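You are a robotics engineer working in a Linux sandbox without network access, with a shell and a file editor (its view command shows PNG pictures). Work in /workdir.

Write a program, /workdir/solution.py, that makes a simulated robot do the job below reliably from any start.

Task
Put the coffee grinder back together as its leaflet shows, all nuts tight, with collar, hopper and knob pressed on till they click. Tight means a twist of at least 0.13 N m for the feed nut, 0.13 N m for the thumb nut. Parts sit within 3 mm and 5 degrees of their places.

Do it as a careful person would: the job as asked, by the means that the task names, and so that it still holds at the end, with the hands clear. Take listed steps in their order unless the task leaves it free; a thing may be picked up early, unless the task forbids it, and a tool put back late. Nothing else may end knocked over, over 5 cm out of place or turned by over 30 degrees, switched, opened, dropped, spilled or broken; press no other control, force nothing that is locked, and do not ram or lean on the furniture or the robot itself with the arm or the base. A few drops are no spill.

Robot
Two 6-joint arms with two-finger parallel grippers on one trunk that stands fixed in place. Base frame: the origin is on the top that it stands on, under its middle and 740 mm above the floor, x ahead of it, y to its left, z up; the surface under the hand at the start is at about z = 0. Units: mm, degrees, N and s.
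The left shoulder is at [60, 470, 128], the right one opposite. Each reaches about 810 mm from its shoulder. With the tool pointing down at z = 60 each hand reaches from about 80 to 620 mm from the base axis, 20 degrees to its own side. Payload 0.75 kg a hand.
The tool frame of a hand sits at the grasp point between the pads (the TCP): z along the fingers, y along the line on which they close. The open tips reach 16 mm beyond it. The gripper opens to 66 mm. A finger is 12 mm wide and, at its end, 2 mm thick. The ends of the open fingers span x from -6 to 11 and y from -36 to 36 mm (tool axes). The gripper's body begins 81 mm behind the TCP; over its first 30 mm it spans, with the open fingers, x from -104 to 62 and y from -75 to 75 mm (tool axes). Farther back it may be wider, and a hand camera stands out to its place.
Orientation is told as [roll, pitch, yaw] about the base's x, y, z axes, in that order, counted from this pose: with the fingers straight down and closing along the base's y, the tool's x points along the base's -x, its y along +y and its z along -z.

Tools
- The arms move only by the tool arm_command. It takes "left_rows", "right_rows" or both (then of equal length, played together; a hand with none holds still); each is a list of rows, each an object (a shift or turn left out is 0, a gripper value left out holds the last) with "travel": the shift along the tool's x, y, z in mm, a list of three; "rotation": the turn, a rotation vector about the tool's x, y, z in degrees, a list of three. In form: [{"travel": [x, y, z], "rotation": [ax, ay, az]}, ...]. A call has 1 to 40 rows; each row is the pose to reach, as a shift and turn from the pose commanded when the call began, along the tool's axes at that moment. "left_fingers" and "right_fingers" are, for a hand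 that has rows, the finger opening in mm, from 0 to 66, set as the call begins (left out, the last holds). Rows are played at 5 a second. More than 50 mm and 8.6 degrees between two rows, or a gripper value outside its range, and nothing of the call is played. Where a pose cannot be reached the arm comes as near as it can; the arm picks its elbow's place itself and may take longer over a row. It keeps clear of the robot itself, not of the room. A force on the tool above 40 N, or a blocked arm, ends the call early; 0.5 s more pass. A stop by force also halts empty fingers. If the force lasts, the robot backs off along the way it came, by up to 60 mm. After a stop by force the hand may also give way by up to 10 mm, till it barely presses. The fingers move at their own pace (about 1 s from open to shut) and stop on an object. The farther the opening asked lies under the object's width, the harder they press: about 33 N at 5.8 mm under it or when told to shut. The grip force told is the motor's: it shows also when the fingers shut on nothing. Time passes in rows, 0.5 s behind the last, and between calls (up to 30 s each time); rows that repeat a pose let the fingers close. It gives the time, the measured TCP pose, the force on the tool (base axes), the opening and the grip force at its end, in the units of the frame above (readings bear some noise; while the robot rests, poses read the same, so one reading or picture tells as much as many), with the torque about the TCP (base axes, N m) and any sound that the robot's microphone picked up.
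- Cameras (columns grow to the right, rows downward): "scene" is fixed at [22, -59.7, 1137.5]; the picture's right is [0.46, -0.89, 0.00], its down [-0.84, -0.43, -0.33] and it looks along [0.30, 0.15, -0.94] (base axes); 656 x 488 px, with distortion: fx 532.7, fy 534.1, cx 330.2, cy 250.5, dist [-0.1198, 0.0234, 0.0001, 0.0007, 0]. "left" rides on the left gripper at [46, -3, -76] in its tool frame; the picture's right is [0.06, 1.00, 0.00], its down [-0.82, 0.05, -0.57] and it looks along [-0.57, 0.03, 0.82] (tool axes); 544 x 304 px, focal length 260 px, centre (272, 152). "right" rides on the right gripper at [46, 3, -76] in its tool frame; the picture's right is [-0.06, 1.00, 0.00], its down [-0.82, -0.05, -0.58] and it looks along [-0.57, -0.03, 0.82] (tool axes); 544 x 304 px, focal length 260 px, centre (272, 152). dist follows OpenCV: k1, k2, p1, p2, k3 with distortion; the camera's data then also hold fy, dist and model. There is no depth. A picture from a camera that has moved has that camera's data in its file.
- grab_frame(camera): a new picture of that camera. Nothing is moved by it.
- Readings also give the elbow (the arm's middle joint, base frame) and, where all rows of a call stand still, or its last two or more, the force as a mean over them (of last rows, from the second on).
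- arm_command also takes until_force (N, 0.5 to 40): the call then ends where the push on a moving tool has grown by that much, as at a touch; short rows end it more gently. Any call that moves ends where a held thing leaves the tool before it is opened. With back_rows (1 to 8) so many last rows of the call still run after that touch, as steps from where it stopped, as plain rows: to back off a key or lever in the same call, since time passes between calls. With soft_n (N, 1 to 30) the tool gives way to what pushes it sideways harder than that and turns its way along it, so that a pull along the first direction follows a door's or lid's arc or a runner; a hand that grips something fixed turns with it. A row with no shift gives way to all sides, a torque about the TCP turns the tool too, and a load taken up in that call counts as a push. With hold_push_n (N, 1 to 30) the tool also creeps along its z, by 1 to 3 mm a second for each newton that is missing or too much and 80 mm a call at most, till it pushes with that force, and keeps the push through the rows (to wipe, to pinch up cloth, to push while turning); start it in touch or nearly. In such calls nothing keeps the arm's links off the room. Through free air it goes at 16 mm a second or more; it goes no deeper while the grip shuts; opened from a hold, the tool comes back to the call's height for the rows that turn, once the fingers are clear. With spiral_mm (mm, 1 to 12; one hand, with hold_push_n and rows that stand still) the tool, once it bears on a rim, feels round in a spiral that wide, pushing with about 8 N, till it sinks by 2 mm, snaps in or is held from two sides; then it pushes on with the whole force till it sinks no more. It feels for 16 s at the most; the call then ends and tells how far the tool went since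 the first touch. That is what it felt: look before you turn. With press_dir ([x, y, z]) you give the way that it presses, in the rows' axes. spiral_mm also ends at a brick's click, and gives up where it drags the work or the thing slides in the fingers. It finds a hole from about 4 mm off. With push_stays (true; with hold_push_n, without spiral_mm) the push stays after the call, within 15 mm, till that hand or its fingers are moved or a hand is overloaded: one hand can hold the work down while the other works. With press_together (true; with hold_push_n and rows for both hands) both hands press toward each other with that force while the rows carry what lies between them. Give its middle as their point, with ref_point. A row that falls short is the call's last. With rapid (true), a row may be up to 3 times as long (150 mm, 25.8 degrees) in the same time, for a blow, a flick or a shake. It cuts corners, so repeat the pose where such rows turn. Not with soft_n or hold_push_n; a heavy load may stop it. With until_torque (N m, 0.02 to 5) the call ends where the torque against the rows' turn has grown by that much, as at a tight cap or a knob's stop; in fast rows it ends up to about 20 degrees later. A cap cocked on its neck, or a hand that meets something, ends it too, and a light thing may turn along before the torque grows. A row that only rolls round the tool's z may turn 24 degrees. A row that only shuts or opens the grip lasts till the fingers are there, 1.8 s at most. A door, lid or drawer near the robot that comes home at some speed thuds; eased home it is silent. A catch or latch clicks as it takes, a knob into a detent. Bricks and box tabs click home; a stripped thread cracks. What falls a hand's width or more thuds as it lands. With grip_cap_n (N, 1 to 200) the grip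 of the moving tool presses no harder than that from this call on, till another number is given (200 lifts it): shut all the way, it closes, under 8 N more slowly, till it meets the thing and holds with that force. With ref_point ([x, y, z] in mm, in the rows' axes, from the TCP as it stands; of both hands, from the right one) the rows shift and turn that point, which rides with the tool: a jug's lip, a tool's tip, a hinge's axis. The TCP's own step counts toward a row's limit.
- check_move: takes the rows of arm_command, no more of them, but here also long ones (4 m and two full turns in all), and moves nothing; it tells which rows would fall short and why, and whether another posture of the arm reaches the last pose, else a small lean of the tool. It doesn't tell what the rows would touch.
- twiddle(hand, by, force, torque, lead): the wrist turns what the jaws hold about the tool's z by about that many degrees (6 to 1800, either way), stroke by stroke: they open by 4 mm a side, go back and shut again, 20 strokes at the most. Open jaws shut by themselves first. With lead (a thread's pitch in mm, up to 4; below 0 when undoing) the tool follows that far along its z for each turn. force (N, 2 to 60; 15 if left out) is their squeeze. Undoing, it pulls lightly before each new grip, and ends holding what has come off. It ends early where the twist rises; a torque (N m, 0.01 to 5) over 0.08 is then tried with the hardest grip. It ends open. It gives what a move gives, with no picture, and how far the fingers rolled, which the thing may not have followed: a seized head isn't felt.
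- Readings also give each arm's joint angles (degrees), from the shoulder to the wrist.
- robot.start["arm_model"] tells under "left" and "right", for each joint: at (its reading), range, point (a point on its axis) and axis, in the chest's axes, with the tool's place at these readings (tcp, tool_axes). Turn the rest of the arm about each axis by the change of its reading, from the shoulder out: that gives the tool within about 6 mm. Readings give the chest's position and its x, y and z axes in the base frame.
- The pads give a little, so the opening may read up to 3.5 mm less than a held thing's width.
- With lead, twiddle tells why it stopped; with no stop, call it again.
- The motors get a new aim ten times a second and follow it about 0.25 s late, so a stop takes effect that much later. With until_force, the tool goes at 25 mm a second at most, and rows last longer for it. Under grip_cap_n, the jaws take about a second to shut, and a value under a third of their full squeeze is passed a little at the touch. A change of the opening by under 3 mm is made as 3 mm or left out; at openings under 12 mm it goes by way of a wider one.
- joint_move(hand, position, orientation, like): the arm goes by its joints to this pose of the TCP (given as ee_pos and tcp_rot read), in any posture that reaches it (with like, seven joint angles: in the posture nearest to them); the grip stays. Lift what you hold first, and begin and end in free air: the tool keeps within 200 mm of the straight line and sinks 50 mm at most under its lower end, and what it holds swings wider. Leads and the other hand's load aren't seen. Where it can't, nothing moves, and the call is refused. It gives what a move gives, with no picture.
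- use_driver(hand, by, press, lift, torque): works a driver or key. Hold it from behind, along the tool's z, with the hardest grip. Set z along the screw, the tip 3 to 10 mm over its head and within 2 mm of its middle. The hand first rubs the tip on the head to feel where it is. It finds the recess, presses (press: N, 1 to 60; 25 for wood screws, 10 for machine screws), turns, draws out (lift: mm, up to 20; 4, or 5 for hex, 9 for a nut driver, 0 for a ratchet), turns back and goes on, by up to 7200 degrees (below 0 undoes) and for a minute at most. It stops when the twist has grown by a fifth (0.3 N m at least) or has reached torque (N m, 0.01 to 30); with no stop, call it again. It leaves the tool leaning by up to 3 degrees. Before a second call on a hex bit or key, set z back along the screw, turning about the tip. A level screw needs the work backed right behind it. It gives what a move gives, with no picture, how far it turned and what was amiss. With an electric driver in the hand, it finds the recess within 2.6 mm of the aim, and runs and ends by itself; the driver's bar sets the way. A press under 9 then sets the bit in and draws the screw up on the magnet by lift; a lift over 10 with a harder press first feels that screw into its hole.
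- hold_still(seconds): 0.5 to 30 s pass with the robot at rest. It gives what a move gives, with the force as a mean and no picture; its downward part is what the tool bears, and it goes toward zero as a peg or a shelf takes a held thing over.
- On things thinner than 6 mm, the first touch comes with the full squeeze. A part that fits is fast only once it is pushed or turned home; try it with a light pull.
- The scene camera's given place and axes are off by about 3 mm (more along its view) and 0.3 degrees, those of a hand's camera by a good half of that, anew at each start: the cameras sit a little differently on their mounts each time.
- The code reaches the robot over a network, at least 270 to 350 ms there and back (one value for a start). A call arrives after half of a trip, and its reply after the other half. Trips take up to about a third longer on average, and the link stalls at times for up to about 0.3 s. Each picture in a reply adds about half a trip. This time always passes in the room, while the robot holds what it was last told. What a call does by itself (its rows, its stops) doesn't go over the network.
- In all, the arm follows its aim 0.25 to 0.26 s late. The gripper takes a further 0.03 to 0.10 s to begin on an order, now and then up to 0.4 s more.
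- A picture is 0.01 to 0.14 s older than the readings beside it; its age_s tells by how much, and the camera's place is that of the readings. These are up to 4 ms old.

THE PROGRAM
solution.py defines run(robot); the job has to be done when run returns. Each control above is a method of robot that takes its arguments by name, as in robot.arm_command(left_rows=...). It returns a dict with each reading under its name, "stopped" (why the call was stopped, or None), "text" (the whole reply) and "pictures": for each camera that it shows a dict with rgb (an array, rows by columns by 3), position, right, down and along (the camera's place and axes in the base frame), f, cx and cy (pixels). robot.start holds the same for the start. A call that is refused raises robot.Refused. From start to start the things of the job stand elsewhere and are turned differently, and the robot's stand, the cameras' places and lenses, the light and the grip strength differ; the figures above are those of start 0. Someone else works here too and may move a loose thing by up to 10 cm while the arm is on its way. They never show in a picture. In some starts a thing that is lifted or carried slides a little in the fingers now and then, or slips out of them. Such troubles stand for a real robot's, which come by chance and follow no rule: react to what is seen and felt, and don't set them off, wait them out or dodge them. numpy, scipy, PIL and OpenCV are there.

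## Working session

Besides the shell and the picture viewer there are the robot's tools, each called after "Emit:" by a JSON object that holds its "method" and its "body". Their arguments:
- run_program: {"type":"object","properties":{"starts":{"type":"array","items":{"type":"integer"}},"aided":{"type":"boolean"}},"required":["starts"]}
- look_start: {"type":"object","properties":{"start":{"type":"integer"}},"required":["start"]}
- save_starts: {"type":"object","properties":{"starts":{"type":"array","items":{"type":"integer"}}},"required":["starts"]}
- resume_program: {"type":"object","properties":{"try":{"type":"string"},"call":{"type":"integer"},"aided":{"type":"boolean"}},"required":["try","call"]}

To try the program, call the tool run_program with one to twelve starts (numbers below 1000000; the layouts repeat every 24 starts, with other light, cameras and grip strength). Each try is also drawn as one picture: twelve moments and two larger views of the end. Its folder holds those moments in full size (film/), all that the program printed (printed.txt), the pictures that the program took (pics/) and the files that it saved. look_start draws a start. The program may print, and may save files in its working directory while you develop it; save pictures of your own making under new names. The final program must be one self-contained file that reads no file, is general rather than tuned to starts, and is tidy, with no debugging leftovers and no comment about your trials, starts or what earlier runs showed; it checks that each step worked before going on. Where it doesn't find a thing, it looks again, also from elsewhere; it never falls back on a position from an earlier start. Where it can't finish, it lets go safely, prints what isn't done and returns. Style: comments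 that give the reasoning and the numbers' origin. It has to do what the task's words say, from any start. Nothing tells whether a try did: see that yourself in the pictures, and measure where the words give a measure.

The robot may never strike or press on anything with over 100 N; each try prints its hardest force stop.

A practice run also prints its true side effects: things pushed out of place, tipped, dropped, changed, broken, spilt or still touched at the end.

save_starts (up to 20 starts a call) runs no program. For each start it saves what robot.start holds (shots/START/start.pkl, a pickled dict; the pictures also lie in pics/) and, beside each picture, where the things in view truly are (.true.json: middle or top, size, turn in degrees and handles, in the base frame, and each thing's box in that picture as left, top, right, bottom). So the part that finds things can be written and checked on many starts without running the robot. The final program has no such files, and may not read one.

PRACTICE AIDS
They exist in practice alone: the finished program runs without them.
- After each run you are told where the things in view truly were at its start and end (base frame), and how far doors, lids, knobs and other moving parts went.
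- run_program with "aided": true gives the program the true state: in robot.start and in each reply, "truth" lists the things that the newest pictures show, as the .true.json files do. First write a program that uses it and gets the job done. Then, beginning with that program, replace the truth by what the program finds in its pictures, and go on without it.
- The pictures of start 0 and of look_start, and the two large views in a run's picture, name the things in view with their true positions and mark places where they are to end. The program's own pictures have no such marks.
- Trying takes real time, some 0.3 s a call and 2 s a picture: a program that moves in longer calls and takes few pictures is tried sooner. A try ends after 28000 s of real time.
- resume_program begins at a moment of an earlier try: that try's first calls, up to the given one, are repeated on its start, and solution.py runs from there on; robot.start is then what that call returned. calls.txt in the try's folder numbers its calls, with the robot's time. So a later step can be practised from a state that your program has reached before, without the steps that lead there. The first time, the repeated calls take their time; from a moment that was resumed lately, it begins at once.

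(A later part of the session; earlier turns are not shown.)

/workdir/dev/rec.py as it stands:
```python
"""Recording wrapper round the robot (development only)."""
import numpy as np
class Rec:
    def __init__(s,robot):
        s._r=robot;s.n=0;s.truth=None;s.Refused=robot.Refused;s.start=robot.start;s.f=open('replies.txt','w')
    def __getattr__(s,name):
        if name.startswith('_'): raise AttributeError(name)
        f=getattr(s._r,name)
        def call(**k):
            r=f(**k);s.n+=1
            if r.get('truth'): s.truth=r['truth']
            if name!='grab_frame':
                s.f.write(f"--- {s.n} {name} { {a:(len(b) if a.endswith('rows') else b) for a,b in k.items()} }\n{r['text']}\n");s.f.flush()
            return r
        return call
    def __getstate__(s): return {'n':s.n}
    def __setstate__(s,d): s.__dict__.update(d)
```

```bash
cd /workdir; cat src/f_parts.py src/h_plan.py src/c_room.py
```

```text
# --------------------------------------------------------------------- parts
# All sizes were measured by fitting these outlines to close pictures from several sides.
# A part's frame has its origin under its foot, as it stands in the grinder. The grinder's
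# frame lies on the table under the tower's axis, with x to its front.

PLATE_TOP, CHAMBER_FLOOR, TOWER_TOP, STUD_TOP, SHAFT_TOP = 14.0, 125.0, 143.0, 175.0, 155.0
STUDS = [tuple(42 * level(a)[:2]) for a in (60, 180, 300)]
SOCKET, PIN, BRACKET, CUP_MARK = (98, -58), (98, 58), (78, 0), (90, 0)
CUP_STOPS = [tuple(CUP_MARK + 31 * level(a)[:2]) for a in (110, 156, 204, 250)]
PLATE_MIDDLE, PLATE_HALF = np.array([34.25, 0, 0]), np.array([90.25, 76])
PLATE_CORNERS = [PLATE_MIDDLE + (*PLATE_HALF * signs, PLATE_TOP)
                 for signs in ((-1, -1), (1, -1), (1, 1), (-1, 1))]
BASE = Shape(
    (0, 0, [(0, PLATE_TOP), (52, PLATE_TOP), (52, 125), (52, TOWER_TOP), (28.8, TOWER_TOP),
            (28.8, CHAMBER_FLOOR), (3.6, CHAMBER_FLOOR), (3.6, TOWER_TOP), (2.2, TOWER_TOP),
            (2.2, SHAFT_TOP), (0, SHAFT_TOP)]),
    *[(*stud, rod(2.9, TOWER_TOP, STUD_TOP)) for stud in STUDS],
    (*SOCKET, ring(10.1, 14.1, PLATE_TOP, 31.7)), (*PIN, rod(2.6, PLATE_TOP, 25)),
    (*BRACKET, ring(11.2, 17, 113, 121)),
    (*CUP_MARK, [(25.3, PLATE_TOP), (26.9, PLATE_TOP)]),
    *[(*stop, rod(2.6, PLATE_TOP, 20.5)) for stop in CUP_STOPS],
    lines=zip(PLATE_CORNERS, PLATE_CORNERS[1:] + PLATE_CORNERS[:1]))

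# The base as an obstacle: the chamber's wall is a ring of posts.
BASE_CYLINDERS = (
    [(0, 0, 52, 0, CHAMBER_FLOOR), (0, 0, 3.6, 0, SHAFT_TOP), (*SOCKET, 14.1, 0, 31.7),
     (*PIN, 2.6, 0, 25), (*BRACKET, 17, 113, 121), (52, 0, 11, 110, 138)]
    + [(*40.4 * level(a)[:2], 11.6, 0, TOWER_TOP) for a in range(0, 360, 15)]
    + [(*stud, 2.9, 0, STUD_TOP) for stud in STUDS])

# Redness, blueness and brightness, as logarithms over the table's; measured.
COLOURS = {"brass": (0.2, -0.75, -0.4), "red": (0.85, -0.07, -0.4), "steel": (0, 0.02, -0.1),
           "black": (0, 0.02, -0.8), "blue": (-0.23, 0.38, -0.55), "cream": (0.05, -0.11, -0.1),
           "wood": (0.22, -0.19, -0.55), "orange": (0.6, -0.69, -0.33)}


class Kind:
    """A sort of part: its shape and colour, where the fingers take it (height on its
    axis, and its width there) and where in the grinder each of that sort belongs."""

    def __init__(self, name, outline, colour, grip, seats, more=()):
        self.name, self.colour = name, np.array(COLOURS[colour])
        hue = self.colour[:2] if np.linalg.norm(self.colour[:2]) > 0.25 else None
        self.shape = Shape((0, 0, outline), *more, hue=hue)
        self.grip_height, self.grip_width = grip
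        self.seats = [upright(*seat) for seat in seats]
        self.round = not more
        self.usual_tilt = 90 if name == "thumb nut" else 0
        self.rests = self.find_rests()

    def find_rests(self):
        """The tilts (0 upright, 180 upside down) at which it stays lying: where its centre
        of mass is lower than at the tilts round about."""
        corners = np.array(self.shape.pieces[0][2], float)
        inside = np.array([(r, z) for r in np.arange(0.25, 36, 0.5) for z in np.arange(0.25, 70, 0.5)
                           if cv2.pointPolygonTest(corners.astype(np.float32), (r, z), False) > 0])
        self.centre = np.average(inside[:, 1], weights=inside[:, 0])
        t = np.radians(np.arange(-1, 182))[:, None]
        high = (corners[:, 0] * np.abs(np.sin(t)) + (self.centre - corners[:, 1]) * np.cos(t)).max(1)
        rests = np.flatnonzero((high[1:-1] < high[:-2]) & (high[1:-1] < high[2:])).tolist()
        # A plain ring looks the same on either end.
        return rests[:-1] if len(corners) == 4 else rests


WASHER = Kind("thrust washer", ring(4.2, 12.7, 0, 8), "brass", (6.2, 25.4), [(0, 0, CHAMBER_FLOOR)])
CARRIER = Kind("burr carrier", [(4.1, 0), (26, 0), (26, 3.6), (8.1, 3.6), (8.1, 12.4), (4.1, 12.4)],
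               "red", (9.6, 16.2), [(0, 0, 133)])
BURR = Kind("lower burr", [(9.3, 0), (24, 0), (24, 8), (9.3, 7.5)],
            "steel", (6.4, 48), [(0, 0, 136.6)])
FEED_NUT = Kind("feed nut", [(0, 0), (11.3, 0), (11.3, 2.6), (9.4, 2.6), (9.4, 21), (4.9, 25.2),
                             (0, 25.2)], "black", (13.5, 18.8), [(0, 0, 145.4)])
SPRING = Kind("die spring", ring(4, 5.8, 0, 14.5), "blue", (9.5, 11.6),
              [(*stud, TOWER_TOP) for stud in STUDS])
HOLDER = Kind("upper burr holder", [(12.8, 0), (23, 0), (23, 12), (35.9, 12), (35.9, 18.6),
                                    (17.9, 19), (17.9, 34), (12.8, 34)],
              "black", (26.5, 35.8), [(0, 0, 147)],
              [(*stud, ring(3.5, 10.1, 12, 18.6)) for stud in STUDS])
THUMB_NUT = Kind("thumb nut", [(3.8, 0), (7.4, 0), (7.4, 13), (9.6, 15), (9.6, 26.8), (0, 26.8),
                               (0, 10), (3.8, 10)],
                 "brass", (21, 19.4), [(*stud, 165.6) for stud in STUDS])
COLLAR = Kind("grind collar", ring(18.4, 26.7, 0, 12.5), "red", (8.5, 53.4), [(0, 0, 166)])
HOPPER = Kind("hopper", [(9, 0), (12.4, 0), (12.4, 6.5), (30, 27.2), (30, 59.5), (26.7, 59.5),
                         (26.7, 30), (20.8, 30), (9, 7.5)], "cream", (48, 60), [(0, 0, 173.5)])
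GUARD = Kind("bean guard", [(0, 0), (25.5, 0), (25.5, 2.6), (5.1, 7.2), (5.1, 21.7), (0, 21.7)],
             "steel", (15, 10.2), [(0, 0, 203.5)])
LID = Kind("hopper lid", [(0, 0), (25.1, 0), (25.1, 5.7), (30.4, 5.7), (30.4, 10.7), (28.9, 12.3),
                          (7.4, 15.8), (7.4, 17.8), (10, 17.8), (10, 26.7), (8, 28.8), (0, 28.8)],
           "wood", (22.5, 20), [(0, 0, 227.5)])
BRUSH = Kind("brush", [(0, 0), (8.9, 0), (8.9, 37), (6.9, 40), (6.9, 48.5), (8.3, 66), (0, 66)],
             "wood", (31, 17.8), [(*SOCKET, PLATE_TOP)])
KNOB = Kind("knob", [(0, 0), (12.8, 0), (12.8, 16.7), (11.1, 19), (0, 19)],
            "orange", (11, 25.6), [(*PIN, PLATE_TOP)])
SPOUT = Kind("spout", [(0, 0), (9.4, 0), (9.4, 25.7), (14, 25.7), (14, 39.6), (12, 41.6), (0, 41.6)],
             "brass", (34, 28), [(*BRACKET, 95.3)])
CUP = Kind("dosing cup", [(0, 0), (25.5, 0), (26.9, 1.6), (26.9, 54.7), (25.8, 54.7), (25.8, 3.8),
                          (24.3, 2.3), (0, 2.3)], "steel", (38, 53.8), [(*CUP_MARK, PLATE_TOP)])
# In the leaflet's order.
KINDS = (WASHER, CARRIER, BURR, FEED_NUT, SPRING, HOLDER, THUMB_NUT, COLLAR, HOPPER, GUARD, LID,
         BRUSH, KNOB, SPOUT, CUP)
STEPS = [(kind, seat) for kind in KINDS for seat in kind.seats]
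NUTS = (FEED_NUT, THUMB_NUT)
# The parts that click, each with the opening at which the fingertips fit on its top.
PRESSED = {COLLAR: 43, HOPPER: 54.7, KNOB: 13}
# How far above its seat a part has to start, to be clear of what it goes over or into.
ENTRY = {WASHER: 30, CARRIER: 22, BURR: 8.8, FEED_NUT: 9.6, SPRING: 32, HOLDER: 16,
         THUMB_NUT: 9.4, COLLAR: 15, HOPPER: 7.5, GUARD: 29.5, LID: 5.7, BRUSH: 17.7, KNOB: 11,
         SPOUT: 25.7, CUP: 7}
# The fingers don't fit between the burr and the chamber's wall: it falls the last 4 mm.
REST = {BURR: 4, FEED_NUT: 6.6, THUMB_NUT: 5.8, COLLAR: 1.5, HOPPER: 1.5, KNOB: 1.5}
for _kind in KINDS:
    _kind.entry, _kind.rest = ENTRY[_kind], REST.get(_kind, 0)
PITCH = 1.1  # of the threads, from how fast a nut sinks

# ------------------------------------------------------------------ planning

GRIP = np.array([3.7, 0.0, 13.0])  # the middle of the pads, 3 mm from their tips
NUT_GRIP = np.array([0.0, 0.0, 13.0])  # a nut has to lie on the axis that the wrist turns round
TIPS = np.array([3.7, 0.0, 16.5])
LEANS = (0, 12, -12, 24, -24, 36, -36, 45, 54)


def merit(arm, poses, solids, width, enough=10.0):
    """How well the hand suits in all these poses, or -inf where it doesn't fit at all.

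    Room counts up to enough; a stretched elbow or a joint near its end counts against it.
    """
    worst = np.inf
    for T in poses:
        q = arm.solve(T)
        if q is None:
            return -np.inf
        # The bigger balls stand for parts whose shape is known less well.
        balls = arm.balls(q, width, NO_LOAD) * [1, 1, 1, 1.3]
        gap = solids.gaps(balls).min()
        if gap < 0 or (balls[:, 2] - balls[:, 3]).min() < 0.3:
            return -np.inf
        cramped = np.maximum(15 - np.degrees(np.minimum(q - LOWEST, HIGHEST - q)), 0).sum()
        twisted = np.degrees(abs(q[3]) + 0.3 * abs(q[5]))
        worst = min(worst, min(gap, enough) - 0.2 * cramped - 0.02 * twisted)
    return worst


class Grasp:
    """A way to take a thing: the hand's yaw and lean, and the point on the thing's axis."""

    def __init__(self, thing, yaw, lean, height, width):
        self.thing, self.yaw, self.lean, self.height, self.width = thing, yaw, lean, height, width
        self.first_yaw = heading(thing.pose[:3, 2])
        self.opening = min(66.0, width + 16)

    @property
    def tool(self):
        """The hand's pose; it follows the thing as that is measured anew."""
        thing, yaw = self.thing, self.yaw
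        if 20 < thing.tilt < 160:
            yaw += wrap(heading(thing.pose[:3, 2]) - self.first_yaw, 180)
        R = tool_axes(yaw, self.lean)
        on_axis = thing.kind in NUTS and thing.tilt < 20 and not self.lean
        return pose(apply(thing.pose, [0, 0, self.height]) - R @ (NUT_GRIP if on_axis else GRIP), R)

    @property
    def hold(self):
        """The thing's pose in the hand."""
        return inv(self.tool) @ self.thing.pose

    def backed(self, by=None):
        """The hand drawn back along its fingers; by default to where it takes its last look."""
        return self.tool @ pose((0, 0, -(by or 40 + self.thing.shape.height - self.height)))


def grasps(arm, thing, solids):
    """The ways in which the arm can take a loose thing, the best first."""
    kind, shape = thing.kind, thing.shape
    if thing.tilt < 20:
        ways = [(yaw, kind.grip_height, kind.grip_width) for yaw in range(0, 360, 15)]
    else:
        along = heading(thing.pose[:3, 2])
        ways = ([(along + k, kind.grip_height, kind.grip_width) for k in (0, 180)]
                + [(along + k, shape.height / 2, shape.height) for k in (90, 270)])
    found = []
    for (yaw, height, width), lean in itertools.product(ways, LEANS):
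        grasp = Grasp(thing, yaw, lean, height, width)
        poses = [grasp.tool, grasp.backed(20), grasp.backed()]
        grasp.merit = merit(arm, poses, solids, grasp.opening)
        if grasp.merit == -np.inf and arm.solve(poses[0]) is not None:
            grasp.opening = min(66.0, width + 7)
            grasp.merit = merit(arm, poses, solids, grasp.opening) - 6
        if grasp.merit > -np.inf:
            grasp.merit -= 0.1 * abs(lean)
            found.append(grasp)
    return sorted(found, key=lambda g: -g.merit)


def best_spin(arm, goal, hold, spins, way, solids, width):
    """Of a goal's spins about the upright, the one at which the hand suits best all along its
    way; way tells that from its pose at the goal. Returns the merit and the goal so spun."""
    best = -np.inf, None
    for spin in spins:
        spun = pose(goal[:3, 3], turn(spin * UP) @ goal[:3, :3])
        best = max(best, (merit(arm, way(spun @ inv(hold)), solids, width), spun), key=lambda b: b[0])
    return best


def best_seating(arm, kind, grinder, seat, solids, hold, width):
    """The merit of a hold for putting a part in its seat, and the hand's pose there."""
    good, spun = best_spin(arm, grinder.pose @ seat, hold, range(0, 360, 10 if kind.round else 120),
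                           functools.partial(way_in, kind, grinder), solids, min(66, width + 4))
    # A leaning hand aims less well, and beyond 24 degrees its camera looks over the seat.
    lean = np.degrees(np.arcsin(-hold[0, 2]))
    return good - 0.1 * abs(lean) - 0.2 * max(lean - 24, 0), None if spun is None else spun @ inv(hold)


def best_rest(arm, kind, hold, width, spots, tilt, solids):
    """The merit and the pose of the best way to set a held part down on one of these spots,
    tilted by that much. Lying across the left arm's reach, it can be stood up best."""
    best = -np.inf, None
    for spot, bonus in spots:
        goal = resting(kind, spot, tilt, heading(spot - SHOULDER["left"][:2]) + 90)
        spins = (-20, 0, 20, 160, 180, 200) if tilt % 180 else range(0, 360, 20)
        good, goal = best_spin(arm, goal, hold, spins, lambda T: [T, shifted(T, 30 * UP)],
                               solids, min(66, width + 10))
        best = max(best, (good + bonus, goal), key=lambda b: b[0])
    return best


def best_pair(options, rate):
    """The grasp that suits best together with what is to follow; rate tells that from a hold.

    Returns the sum of both merits, the grasp and what rate gave.
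    """
    best, known = (-np.inf, None, None), {}
    for grasp in options:
        hold = grasp.hold
        # A round thing is held alike whenever its axis lies alike in the hand.
        key = tuple(np.round(hold[:3, 2 if grasp.thing.kind.round else slice(3)].ravel(), 1))
        if key not in known and grasp.merit + 10 > best[0]:
            known[key] = rate(hold, grasp.width)
            best = max(best, (grasp.merit + known[key][0], grasp, known[key][1]), key=lambda b: b[0])
    return best


def shadow(poses, width):
    """The room that the hand takes in these poses, as far as loose things reach up."""
    balls = np.vstack([moved(T, hand_balls(width)) for T in poses])
    return Solids([(x, y, r, z - r - 10, 200) for x, y, z, r in balls if z - r < 90])


def aligned(goal, hold, tool, round_part=True):
    """A goal pose of a held part, spun about its own axis so that the hand is turned as in
    that pose of the tool. A part with three ears may be spun by thirds only."""
    M = goal[:3, :3].T @ tool[:3, :3] @ hold[:3, :3]
    spin = np.degrees(np.arctan2(M[1, 0] - M[0, 1], M[0, 0] + M[1, 1]))
    return goal @ upright(0, 0, 0, spin if round_part else spin - wrap(spin, 120))


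def way_out(kind, tool):
    """The shift that takes the opened hand clear of a part in its seat."""
    return -45 * tool[:3, 2] if kind in (SPOUT, CUP) else 45 * UP


def way_in(kind, grinder, tool):
    """The hand's poses on a part's way to its seat, and on its own way out."""
    if kind is CUP:  # the spout hangs over its place
        shifts = [11 * UP + 50 * grinder.pose[:3, 0], 11 * UP, 0 * UP]
    else:
        # The collar and the hopper come in over the thumb nuts.
        first = {BURR: 29, HOLDER: 34, COLLAR: 36, HOPPER: 27}.get(kind, kind.entry + 11)
        shifts = np.outer([first, first / 2, kind.rest if kind is BURR else 0], UP)
    if kind in (SPOUT, CUP):
        shifts = [*shifts, way_out(kind, tool)]
    return [shifted(tool, by) for by in shifts]

# ----------------------------------------------------------------- obstacles
# The robot is a cloud of balls (rows of x, y, z, radius); the room is upright cylinders
# (rows of x, y, radius, bottom, top) and boxes (pose of the middle, half sizes).


def ball_grid(xs, ys, zs, radius):
    return np.array([(x, y, z, radius) for x in xs for y in ys for z in zs], float)


# A finger's cross-sections along the tool's z: (z, x from, x to, y from, y to, ball).
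FINGER_SECTIONS = ((15.5, -1.4, 8.8, 0, 2, 1), (11, -3, 9.6, 0.4, 4, 1.5),
                   (5, -5, 10.7, 1, 7, 2), (-2, -8, 12, 1.8, 10.5, 3),
                   (-10, -11, 13.5, 2.6, 14.5, 4), (-19, -14.5, 15.5, 3.5, 19, 5),
                   (-30, -18.5, 20, 4.7, 21, 6), (-43, -24, 27, 6, 24, 8),
                   (-57, -26, 30, 6, 26, 9), (-72, -26, 24, 6, 28, 10))
FINGER_BALLS = np.vstack([ball_grid(np.linspace(x0 + r, x1 - r, 4), (y0 + r, y1 - r), [z], r)
                          for z, x0, x1, y0, y1, r in FINGER_SECTIONS])
# The body, after the robot's data: rail, camera, the block across from it, motor.
BODY_BALLS = np.vstack([ball_grid([-10, 10], np.linspace(-58, 58, 6), [-97], 18),
                        ball_grid([44], [-6, 6], [-92], 19),
                        ball_grid([-86, -64, -42], [-10, 10], [-100, -116], 20),
                        ball_grid([0], [0], [-125, -160, -195], 38)])


def hand_balls(width):
    fingers = [(FINGER_BALLS + [0, width / 2, 0, 0]) * [1, side, 1, 1] for side in (-1, 1)]
    return np.vstack(fingers + [BODY_BALLS])


def moved(T, balls):
    return np.column_stack([apply(T, balls[:, :3]), balls[:, 3]])


# The scene camera's pole with its foot, and the two arms' feet.
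STAND = [(0, 0, 55, 0, 120), (0, 0, 30, 0, 1200)] + [
    (*p[:2], radius, 0, top) for p in SHOULDER.values() for radius, top in ((108, 80), (65, 170))]


class Solids:
    def __init__(self, cylinders=(), boxes=()):
        self.cylinders = np.array(cylinders, float).reshape(-1, 5)
        self.boxes = list(boxes)

    def __add__(self, other):
        return Solids(np.vstack([self.cylinders, other.cylinders]), self.boxes + other.boxes)

    def gaps(self, balls):
        """Each ball's distance to the nearest solid, below zero where they overlap."""
        gap = np.full(len(balls), 500.0)
        if len(self.cylinders):
            x, y, radius, bottom, top = self.cylinders.T
            out = np.hypot(balls[:, :1] - x, balls[:, 1:2] - y) - radius
            up = np.maximum(bottom - balls[:, 2:3], balls[:, 2:3] - top)
            gap = np.where((out > 0) & (up > 0), np.hypot(out, up), np.maximum(out, up)).min(1)
        for T, half in self.boxes:
            d = np.abs((balls[:, :3] - T[:3, 3]) @ T[:3, :3]) - half
            gap = np.minimum(gap, np.linalg.norm(np.maximum(d, 0), axis=1)
                             + np.minimum(d.max(1), 0))
        return gap - balls[:, 3]
```

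```bash
cd /workdir; cat src/g_find.py; cat dev/dbg.py
```

```text
# ------------------------------------------------------------ finding things


class Thing:
    """A part somewhere in the room."""

    def __init__(self, kind, T):
        self.kind, self.shape, self.pose = kind, kind.shape, T

    @property
    def middle(self):
        return apply(self.pose, [0, 0, self.shape.height / 2])

    @property
    def tilt(self):
        return angle_between(self.pose[:3, 2], UP)

    @property
    def screen(self):
        return self.shape, self.pose

    def overlaps(self, other):
        return (np.linalg.norm((self.middle - other.middle)[:2])
                < 0.8 * (self.shape.radius + other.shape.radius))

    def cylinders(self):
        """Upright cylinders round it."""
        if self.tilt < 10:
            return self.shape.cylinders(self.pose)
        points = apply(self.pose, self.shape.rims[0])
        return [(*self.middle[:2], np.hypot(*(points - self.middle)[:, :2].T).max(),
                 points[:, 2].min(), points[:, 2].max())]


class Grinder:
    """The base with what has been put on it; the parts' poses are in its own frame."""

    def __init__(self, T):
        self.pose, self.parts, self.shape = T, [], BASE

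    @property
    def screen(self):
        return self.shape, self.pose

    def add(self, part):
        self.parts.append(part)
        x, y, z = part.pose[:3, 3]
        pieces = [(x + dx, y + dy, np.add(outline, [0, z])) for dx, dy, outline in part.shape.pieces]
        self.shape = Shape(*self.shape.pieces, *pieces, lines=BASE.lines)

    def solids(self, T=None):
        T = self.pose if T is None else T
        cylinders = [(*apply(T, [x, y, 0])[:2], *rest) for x, y, *rest in BASE_CYLINDERS]
        for part in self.parts:
            if part.kind is HOPPER:  # the fingers go into it, so its wall is a ring of posts
                x, y, z = apply(T, part.pose[:3, 3])
                cylinders += [(x, y, 28, z + 15, z + 30)] + [
                    (*(x, y) + 28.4 * level(a)[:2], 2, z + 27, z + 59.5) for a in range(0, 360, 8)]
            else:
                cylinders += part.shape.cylinders(T @ part.pose)
        return Solids(cylinders, [(T @ pose(PLATE_MIDDLE), (*PLATE_HALF, PLATE_TOP))])


def resting(kind, where, tilt=0, yaw=0.0):
    """The pose of a part on the table with its middle over a point, its axis tilted by
    that much from upright toward the yaw."""
    T = pose(R=rot_z(np.radians(yaw)) @ rot_y(np.radians(tilt)))
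    middle = apply(T, [0, 0, kind.shape.height / 2])
    return shifted(T, [where[0] - middle[0], where[1] - middle[1],
                       -apply(T, kind.shape.rims[0])[:, 2].min()])


class TableMap:
    """The table seen from above, fused from many pictures: what sticks up or shines in one
    is outvoted by the others. It holds colours (over the table's own) and edge density."""

    CELL = 3.0

    def __init__(self, views):
        self.xs, self.ys = np.arange(-30, 700, self.CELL), np.arange(-480, 780, self.CELL)
        cells = np.stack(np.meshgrid(self.xs, self.ys, [6.0], indexing="ij"), -1)[:, :, 0]
        self.cells = cells
        layers = np.full((len(views), *cells.shape[:2], 4), np.nan, np.float32)
        for layer, view in zip(layers, views):
            uv, depth = view.project(cells)
            seen = (view.sees(uv.reshape(-1, 2), 4).reshape(depth.shape) & (depth > 50)
                    & (np.linalg.norm(cells - view.eye, axis=2) < 580))
            if seen.sum() > 50:
                colour = sample(view.smooth, uv)[seen]
                white = np.median(colour, 0)
                busy = cv2.GaussianBlur(np.linalg.norm(view.grain, axis=2), (0, 0), 2.5)
                layer[seen] = np.column_stack([colour / white, sample(busy, uv)[seen]])
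        layers.sort(axis=0)
        self.count = np.isfinite(layers[..., 0]).sum(0)

        def quantile(share):
            rank = (self.count * share).astype(int)[None, :, :, None]
            return np.nan_to_num(np.take_along_axis(layers, rank, 0)[0])

        r, g, b = np.log(quantile(0.5)[..., :3] + 0.05).transpose(2, 0, 1)
        self.bright, self.yellow, self.hue = (r + g + b) / 3, r - b, np.dstack([r - g, b - g])
        self.busy = quantile(0.3)[..., 3]

    def disc(self, radius):
        size = 2 * int(radius / self.CELL) + 1
        return cv2.getStructuringElement(cv2.MORPH_ELLIPSE, (size, size))

    def taken(self):
        """Cells with something on them: edges, and the small holes among these."""
        mask = (self.busy > 0.17).astype(np.uint8)
        _, labels, stats, _ = cv2.connectedComponentsWithStats(1 - mask, connectivity=4)
        return mask | (stats[labels, cv2.CC_STAT_AREA] * self.CELL ** 2 < 3000)

    def blobs(self, known):
        """Middles and radii of the round lumps in what is taken, outside the known solids."""
        cells = self.cells.reshape(-1, 3)
        free = known.gaps(np.column_stack([cells, np.full(len(cells), 6.0)])) > 0
        mask = self.taken() & free.reshape(self.busy.shape)
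        depth = cv2.GaussianBlur(cv2.distanceTransform(mask.astype(np.uint8), cv2.DIST_L2, 5), (0, 0), 1)
        peaks = np.argwhere((depth >= cv2.dilate(depth, self.disc(9))) & (depth > 1.2))
        found = []
        for i, j in sorted(peaks, key=lambda p: -depth[tuple(p)]):
            if all(np.linalg.norm(self.cells[i, j] - other) > 14 for other, _ in found):
                found.append((self.cells[i, j], (depth[i, j] + 0.5) * self.CELL))
        return found

    def room(self):
        """The tape's y, and what stands round the job's side of the table."""
        band = (self.xs > 200) & (self.xs < 480)
        tape = self.ys[np.convolve(np.median(self.yellow[band], 0), np.ones(6), "same").argmax()]
        # The left wall is brighter than the shadow at its foot.
        profile = np.median(self.bright[band], 0)
        wall = self.ys[((np.roll(profile, -4) - profile) * (self.ys > 480))[:-4].argmax()]
        # The leaflets' white feet share one line.
        white = (self.bright > 0.17) & (self.yellow < 0.4) & (self.ys < wall)
        row = ((np.roll(white, -3, 0) & ~white).sum(1) * (self.xs > 400))[:-6].argmax() + 2
        feet = cv2.morphologyEx(white[row + 1:row + 5].any(0).astype(np.uint8), cv2.MORPH_CLOSE,
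                                np.ones((13, 1))).ravel()
        front = self.xs[row]
        boxes = [(pose((300, wall + 100, 400)), (900, 100, 900)),
                 (pose((front + 295, 0, 400)), (100, 900, 900)),  # the back wall
                 (pose((550, tape - 370, 0)), (400, 300, 170))]  # the other job's things
        for a, b in np.flatnonzero(np.diff(np.r_[0, feet, 0])).reshape(-1, 2):
            if (b - a) * self.CELL > 75 or a == 0:
                # A leaflet is 300 mm tall and leans back by 30 degrees.
                foot = pose((front, (self.ys[a] + self.ys[b - 1]) / 2, 0), rot_y(np.radians(28)))
                boxes.append((foot @ pose((60, 0, 150)), (60, (b - a) * self.CELL / 2 + 6, 155)))
        return tape, Solids(STAND, boxes)

    def plate(self):
        """Middle and turn of the best dark oblong of the plate's size. Its border counts
        most, as the tower hides part of the rest."""
        mask = ((self.bright < -0.4) & (self.count > 1)).astype(np.float32)
        for shoulder in SHOULDER.values():
            mask[np.linalg.norm((self.cells - shoulder)[..., :2], axis=2) < 125] = 0
        ticks = np.arange(-45, 46) * self.CELL
        flat = np.stack(np.meshgrid(ticks, ticks, indexing="ij"), -1)
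        best = -np.inf, None, None
        for yaw in range(0, 180, 3):
            out = (np.abs(flat @ rot_z(np.radians(yaw))[:2, :2]) - PLATE_HALF).max(2)
            kernel = np.select([out < -15, out < 0, out < 15], [0.2, 1.0, -1.0])
            score = cv2.filter2D(mask, -1, kernel, borderType=cv2.BORDER_CONSTANT)
            best = max(best, (score.max(), self.cells.reshape(-1, 3)[score.argmax()], yaw),
                       key=lambda b: b[0])
        return best[1:]


def best_views(views, point, radius, screens, count):
    """The nearest pictures that show the place round a point."""
    ball = point + radius * np.vstack([np.eye(3)[:2], -np.eye(3)[:2], UP])
    ranked = []
    for view in views:
        uv, depth = view.project(ball)
        shows = view.sees(uv) & (depth > 40)
        for shape, T in screens:
            if shows.any():
                shows &= np.isinf(shape.hits(apply(inv(T), view.eye), apply(inv(T), ball)))
        if shows.sum() >= 3:
            ranked.append((np.linalg.norm(view.eye - point) / shows.sum(), view))
    return [view for _, view in sorted(ranked, key=lambda r: r[0])[:count]]


def off_colour(kind, T, views):
    """How far a part's pixels are from its colour; 1 is as far as light and gleam take them."""
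    colours = [np.ones((1, 3))]
    for view in views:
        uv, _ = view.project(apply(T, kind.shape.body))
        uv = uv[view.sees(uv)]
        if len(uv):
            colours.append(sample(view.smooth, uv[None])[0] / view.arm.white)
    r, g, b = np.log(np.vstack(colours) + 0.05).T
    off = np.median([r - g, b - g, (r + g + b) / 3], axis=1) - kind.colour
    return np.hypot(np.hypot(*off[:2]) / (0.04 + 0.25 * np.hypot(*kind.colour[:2])), off[2] / 0.4)


def find_base(table, views, shape):
    middle, yaw = table.plate()
    near = best_views(views, middle + 60 * UP, 70, (), 10)
    if not near:
        raise Failed("the grinder's base is not to be seen")
    poses = [upright(*middle[:2], 0, yaw + back + k) @ pose(-PLATE_MIDDLE)
             for back in (0, 180) for k in (-6, -3, 0, 3, 6)]
    T, score = search(shape, poses, near, grid(21, 3))
    if score < 0.2:
        raise Failed("the grinder's base is not to be seen")
    return fit(shape, T, near, (5, 5, 0, 0, 0, 2))[0]


def identify(kind, point, tilts, views, screens):
    """The best pose of such a part round a point, and how well edges and colour suit."""
    shape = kind.shape
    # The map is that of the table's level, so a tall thing's lump lies off its foot.
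    shifts = grid(8 + 0.3 * shape.height, 1.5 if shape.radius < 20 else 2)
    best = -np.inf, None
    for tilt in tilts:
        yaws = range(0, 360, 15) if tilt % 180 else [0] if kind.round else range(0, 120, 10)
        T, score = search(shape, [resting(kind, point, tilt, yaw) for yaw in yaws], views, shifts, screens)
        # Where the pictures leave doubt, a part rests as it was laid out.
        score -= 0.2 * max(off_colour(kind, T, views) - 1, 0) + 0.06 * (tilt != kind.usual_tilt)
        best = max(best, (score, T), key=lambda b: b[0])
    return best


def find_parts(table, lumps, wanted, views, screens, fallen=False):
    """Share the lumps out among the wanted kinds so that they match best in sum."""
    sites = []  # per place, each kind's (score, pose) there
    for point, radius in lumps:
        near = best_views(views, point + 5 * UP, 0.7 * radius, screens, 6)
        hues = table.hue[np.linalg.norm(table.cells - point, axis=2) < radius]
        for kind in dict.fromkeys(wanted) if near else ():
            shape = kind.shape
            # Blur and shadow make a lump about 8 mm wider than its thing.
            suits = fallen or abs(radius - 8 - shape.radius) < 7 + 0.25 * shape.height
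            if suits and (shape.hue is None or (hues @ shape.hue).max() > 0.15 * shape.hue @ shape.hue):
                score, T = identify(kind, point, kind.rests if fallen else [kind.usual_tilt], near, screens)
                if score > 0.25:
                    sites.append((score, Thing(kind, T)))
    # Matches that overlap are rivals for one place, that of the best of them.
    places, scores, things = [], np.zeros((len(sites) + 1, len(wanted))), {}
    for score, thing in sorted(sites, key=lambda m: -m[0]):
        row = next((i for i, other in enumerate(places) if thing.overlaps(other)), len(places))
        if row == len(places):
            places.append(thing)
        for column, kind in enumerate(wanted):
            if kind is thing.kind and score > scores[row, column]:
                scores[row, column], things[row, column] = score, thing
    return [things[pair] for pair in zip(*linear_sum_assignment(-scores)) if pair in things]


def refine(arms, views, base, things):
    """Better the arms' errors, and the things' poses with them, from the edges of things
    whose shapes are known and which rest on the table."""
    items = [base] + things
    own = len(ERROR_SPREAD)
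    spread = np.tile(ERROR_SPREAD, len(arms))
    x = np.concatenate([arm.errors for arm in arms])
    for reach in (4, 3, 2, 1.5, 1.5):
        slopes = []
        for nudge in 1e-3 * np.eye(own):
            set_all_errors(arms, views, x + np.tile(nudge, len(arms)))
            slopes.append([view.camera for view in views])
        set_all_errors(arms, views, x)
        # The unknowns: the errors, then each thing's shift in x and y and its turn about z.
        H = np.diag(np.r_[spread, np.full(3 * len(items), 20.0)] ** -2.0)
        g = np.r_[-x / spread ** 2, np.zeros(3 * len(items))]
        for view, nudged in zip(views, np.swapaxes(slopes, 0, 1)):
            moves = nudged @ inv(view.camera)
            first = own * arms.index(view.arm)
            for k, item in enumerate(items):
                at = item.pose[:3, 3]
                if np.linalg.norm(view.eye - at) > 480:
                    continue
                rows = edge_rows(view, item.shape, item.pose, reach, [base.screen] if k else [])
                if len(rows) < 15 or rows[:, 7].mean() < 0.4:
                    continue
                h, b, _ = normal_equations(rows[:, :6], *rows[:, 6:].T, reach, np.repeat([1.5, 0.3], 3))
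                # However sharp, a picture is no surer than the arm's pose: 0.3 mm, 0.08 degrees.
                damp = np.linalg.inv(np.eye(6) / 3 + h * np.repeat([0.3, 0.08], 3) ** 2)
                h, b = damp @ h, damp @ b
                M = np.zeros((6, len(g)))
                M[:3, first:first + own] = -(moves[:, :3] @ np.r_[at, 1] - at).T / 1e-3
                M[3:, first:first + own] = -turn_of(moves[:, :3, :3]).T / 1e-3
                M[[0, 1, 5], len(x) + 3 * k + np.arange(3)] = 1
                weight = 1 / (1 + b @ np.linalg.solve(h + 0.01 * np.eye(6), b) / 12)
                H += weight * M.T @ h @ M
                g += weight * M.T @ b
        step = np.linalg.solve(H, g)
        x = x + step[:len(x)]
        for item, (dx, dy, yaw) in zip(items, step[len(x):].reshape(-1, 3)):
            item.pose = pose(item.pose[:3, 3] + [dx, dy, 0], turn(yaw * UP) @ item.pose[:3, :3])
    set_all_errors(arms, views, x)
"""Development helpers: notes, overlays, checkpoints."""
import sys,pickle,io,os,json,time;sys.path.insert(0,'/workdir/dev')
import prog
from prog import *
from rec import Rec
from PIL import Image
np.set_printoptions(precision=1,suppress=True,linewidth=200)
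class G: robot=None;log=None
def fmt(a):
    if isinstance(a,(float,np.floating)): return f'{a:.2f}'
    if isinstance(a,np.ndarray): return '['+' '.join(f'{x:.1f}' for x in a.ravel())+']'
    return str(a)
def draw(view,items,screens=(),k=2):
    im=cv2.resize(view.rgb,None,fx=k,fy=k,interpolation=cv2.INTER_CUBIC)
    if im.mean()<100: im=(255*(im/255.)**0.7).astype(np.uint8)
    for i,((sh,T),col) in enumerate(zip(items,[(0,255,0),(255,0,255),(0,255,255)]*9)):
        _,uv,n=outline_in(view,sh,T,screens if i==0 else ())
        for p in (uv+.5)*k-.5: cv2.circle(im,tuple(np.round(p*8).astype(int)),6,col,-1,cv2.LINE_AA,3)
    return im[::-1,::-1]
def note(*a,view=None,items=(),screens=(),show=False):
    line=f'{G.robot.n} '+' '.join(map(fmt,a))
    if items and a[0] in ('hold','inspect','locate') and G.robot.truth:
        sh,T=items[0];m=apply(T,[0,0,sh.height/2])
        o=min(G.robot.truth,key=lambda o:np.linalg.norm(o['centre']-m)+50*(a[1].split()[-1] not in o['name']))
        line+=f" TRUE {fmt(o['centre']-m)} tilt {o.get('tilt')}"
    if show or G.loud: print(line)
    G.log.write(line+'\n');G.log.flush()
    if view is not None: Image.fromarray(draw(view,items,screens)).save(f'n{G.robot.n:04d}_{a[0]}.jpg',quality=88)
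class P(pickle.Pickler):
    def persistent_id(s,o):
        if isinstance(o,Kind): return KINDS.index(o)
        if isinstance(o,Rec): return 'robot'
class U(pickle.Unpickler):
    def persistent_load(s,i): return G.robot if i=='robot' else KINDS[i]
def dump(o,f):
    with open(f,'wb') as h: P(h).dump(o)
def undump(f): return U(open(f,'rb')).load()
def mark(job,name,**extra):
    dump((job,extra),f'ck{G.robot.n:04d}.pkl');note('MARK',name)
def setup(robot,loud=False):
    G.robot=Rec(robot);G.log=open('log.txt','w');G.loud=loud;prog.note=note;prog.mark=mark;return G.robot
def resume(run,n):
    job,extra=undump(f'/workdir/runs/{run}/ck{n:04d}.pkl')
    if G.robot: G.robot.n=n
    for t in job.loose: t.shape=t.kind.shape
    for a in job.arms:
        if not hasattr(a,'clicked'): a.clicked=False
    if not hasattr(job,'rounds'): job.rounds=1
    g=Grinder(job.grinder.pose)
    for p in job.grinder.parts: g.add(Thing(p.kind,min(p.kind.seats,key=lambda s:np.abs(s-p.pose).sum())))
    job.grinder=g
    return job,extra
def some(robot,kinds):
    job=Job(robot);job.begin();mark(job,'begun')
    for kind,seat in STEPS:
        if kind in kinds:
            try: job.persist(job.put_in,kind,seat)
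            except Failed as e: note('FAILED',e,show=True);job.free_hands()
    job.withdraw()
def go(job):
    try: job.assemble();print('DONE')
    except Failed as e: note('FAILED',e,show=True)
    job.withdraw()
def offline(loud=True):
    class R: n=0;truth=None
    G.robot=R();G.log=open('/dev/null','w');G.loud=loud;prog.note=lambda *a,**k:note(*a) ;prog.mark=lambda *a,**k:None
def ck(run,n):
    import glob
    m=max(k for k in (int(f[-8:-4]) for f in glob.glob(f'/workdir/runs/{run}/ck*.pkl')) if k<=n)
    return resume(run,m)
def grabs(run):
    return [int(l.split()[0]) for l in open(f'/workdir/runs/{run}/calls.txt') if 'grab_frame' in l]
def load_view(run,n,job):
    """The picture grabbed in call n."""
    import glob
    d=f'/workdir/runs/{run}';k=grabs(run).index(n)
    fs=sorted((f for f in glob.glob(f'{d}/pics/*.png') if '/000_' not in f),key=lambda f:int(f.split('/')[-1].split('_')[0]));assert len(fs)==len(grabs(run)),(len(fs),len(grabs(run)));f=fs[k];side=f.split('_')[-1][:-4]
    p=json.load(open(f[:-3]+'json'));p['rgb']=np.array(Image.open(f).convert('RGB'))
    arm=getattr(job,side);w=66
    for l in open(d+'/replies.txt'):
        if l.startswith('--- ') and int(l.split()[1])>n: break
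        if l.startswith(side+'_gripper_width'): w=float(l.split()[1])
    arm.q=inverse(side,camera_pose(p)@inv(arm.told_mount));arm.width=w
    return View(arm,p)
```

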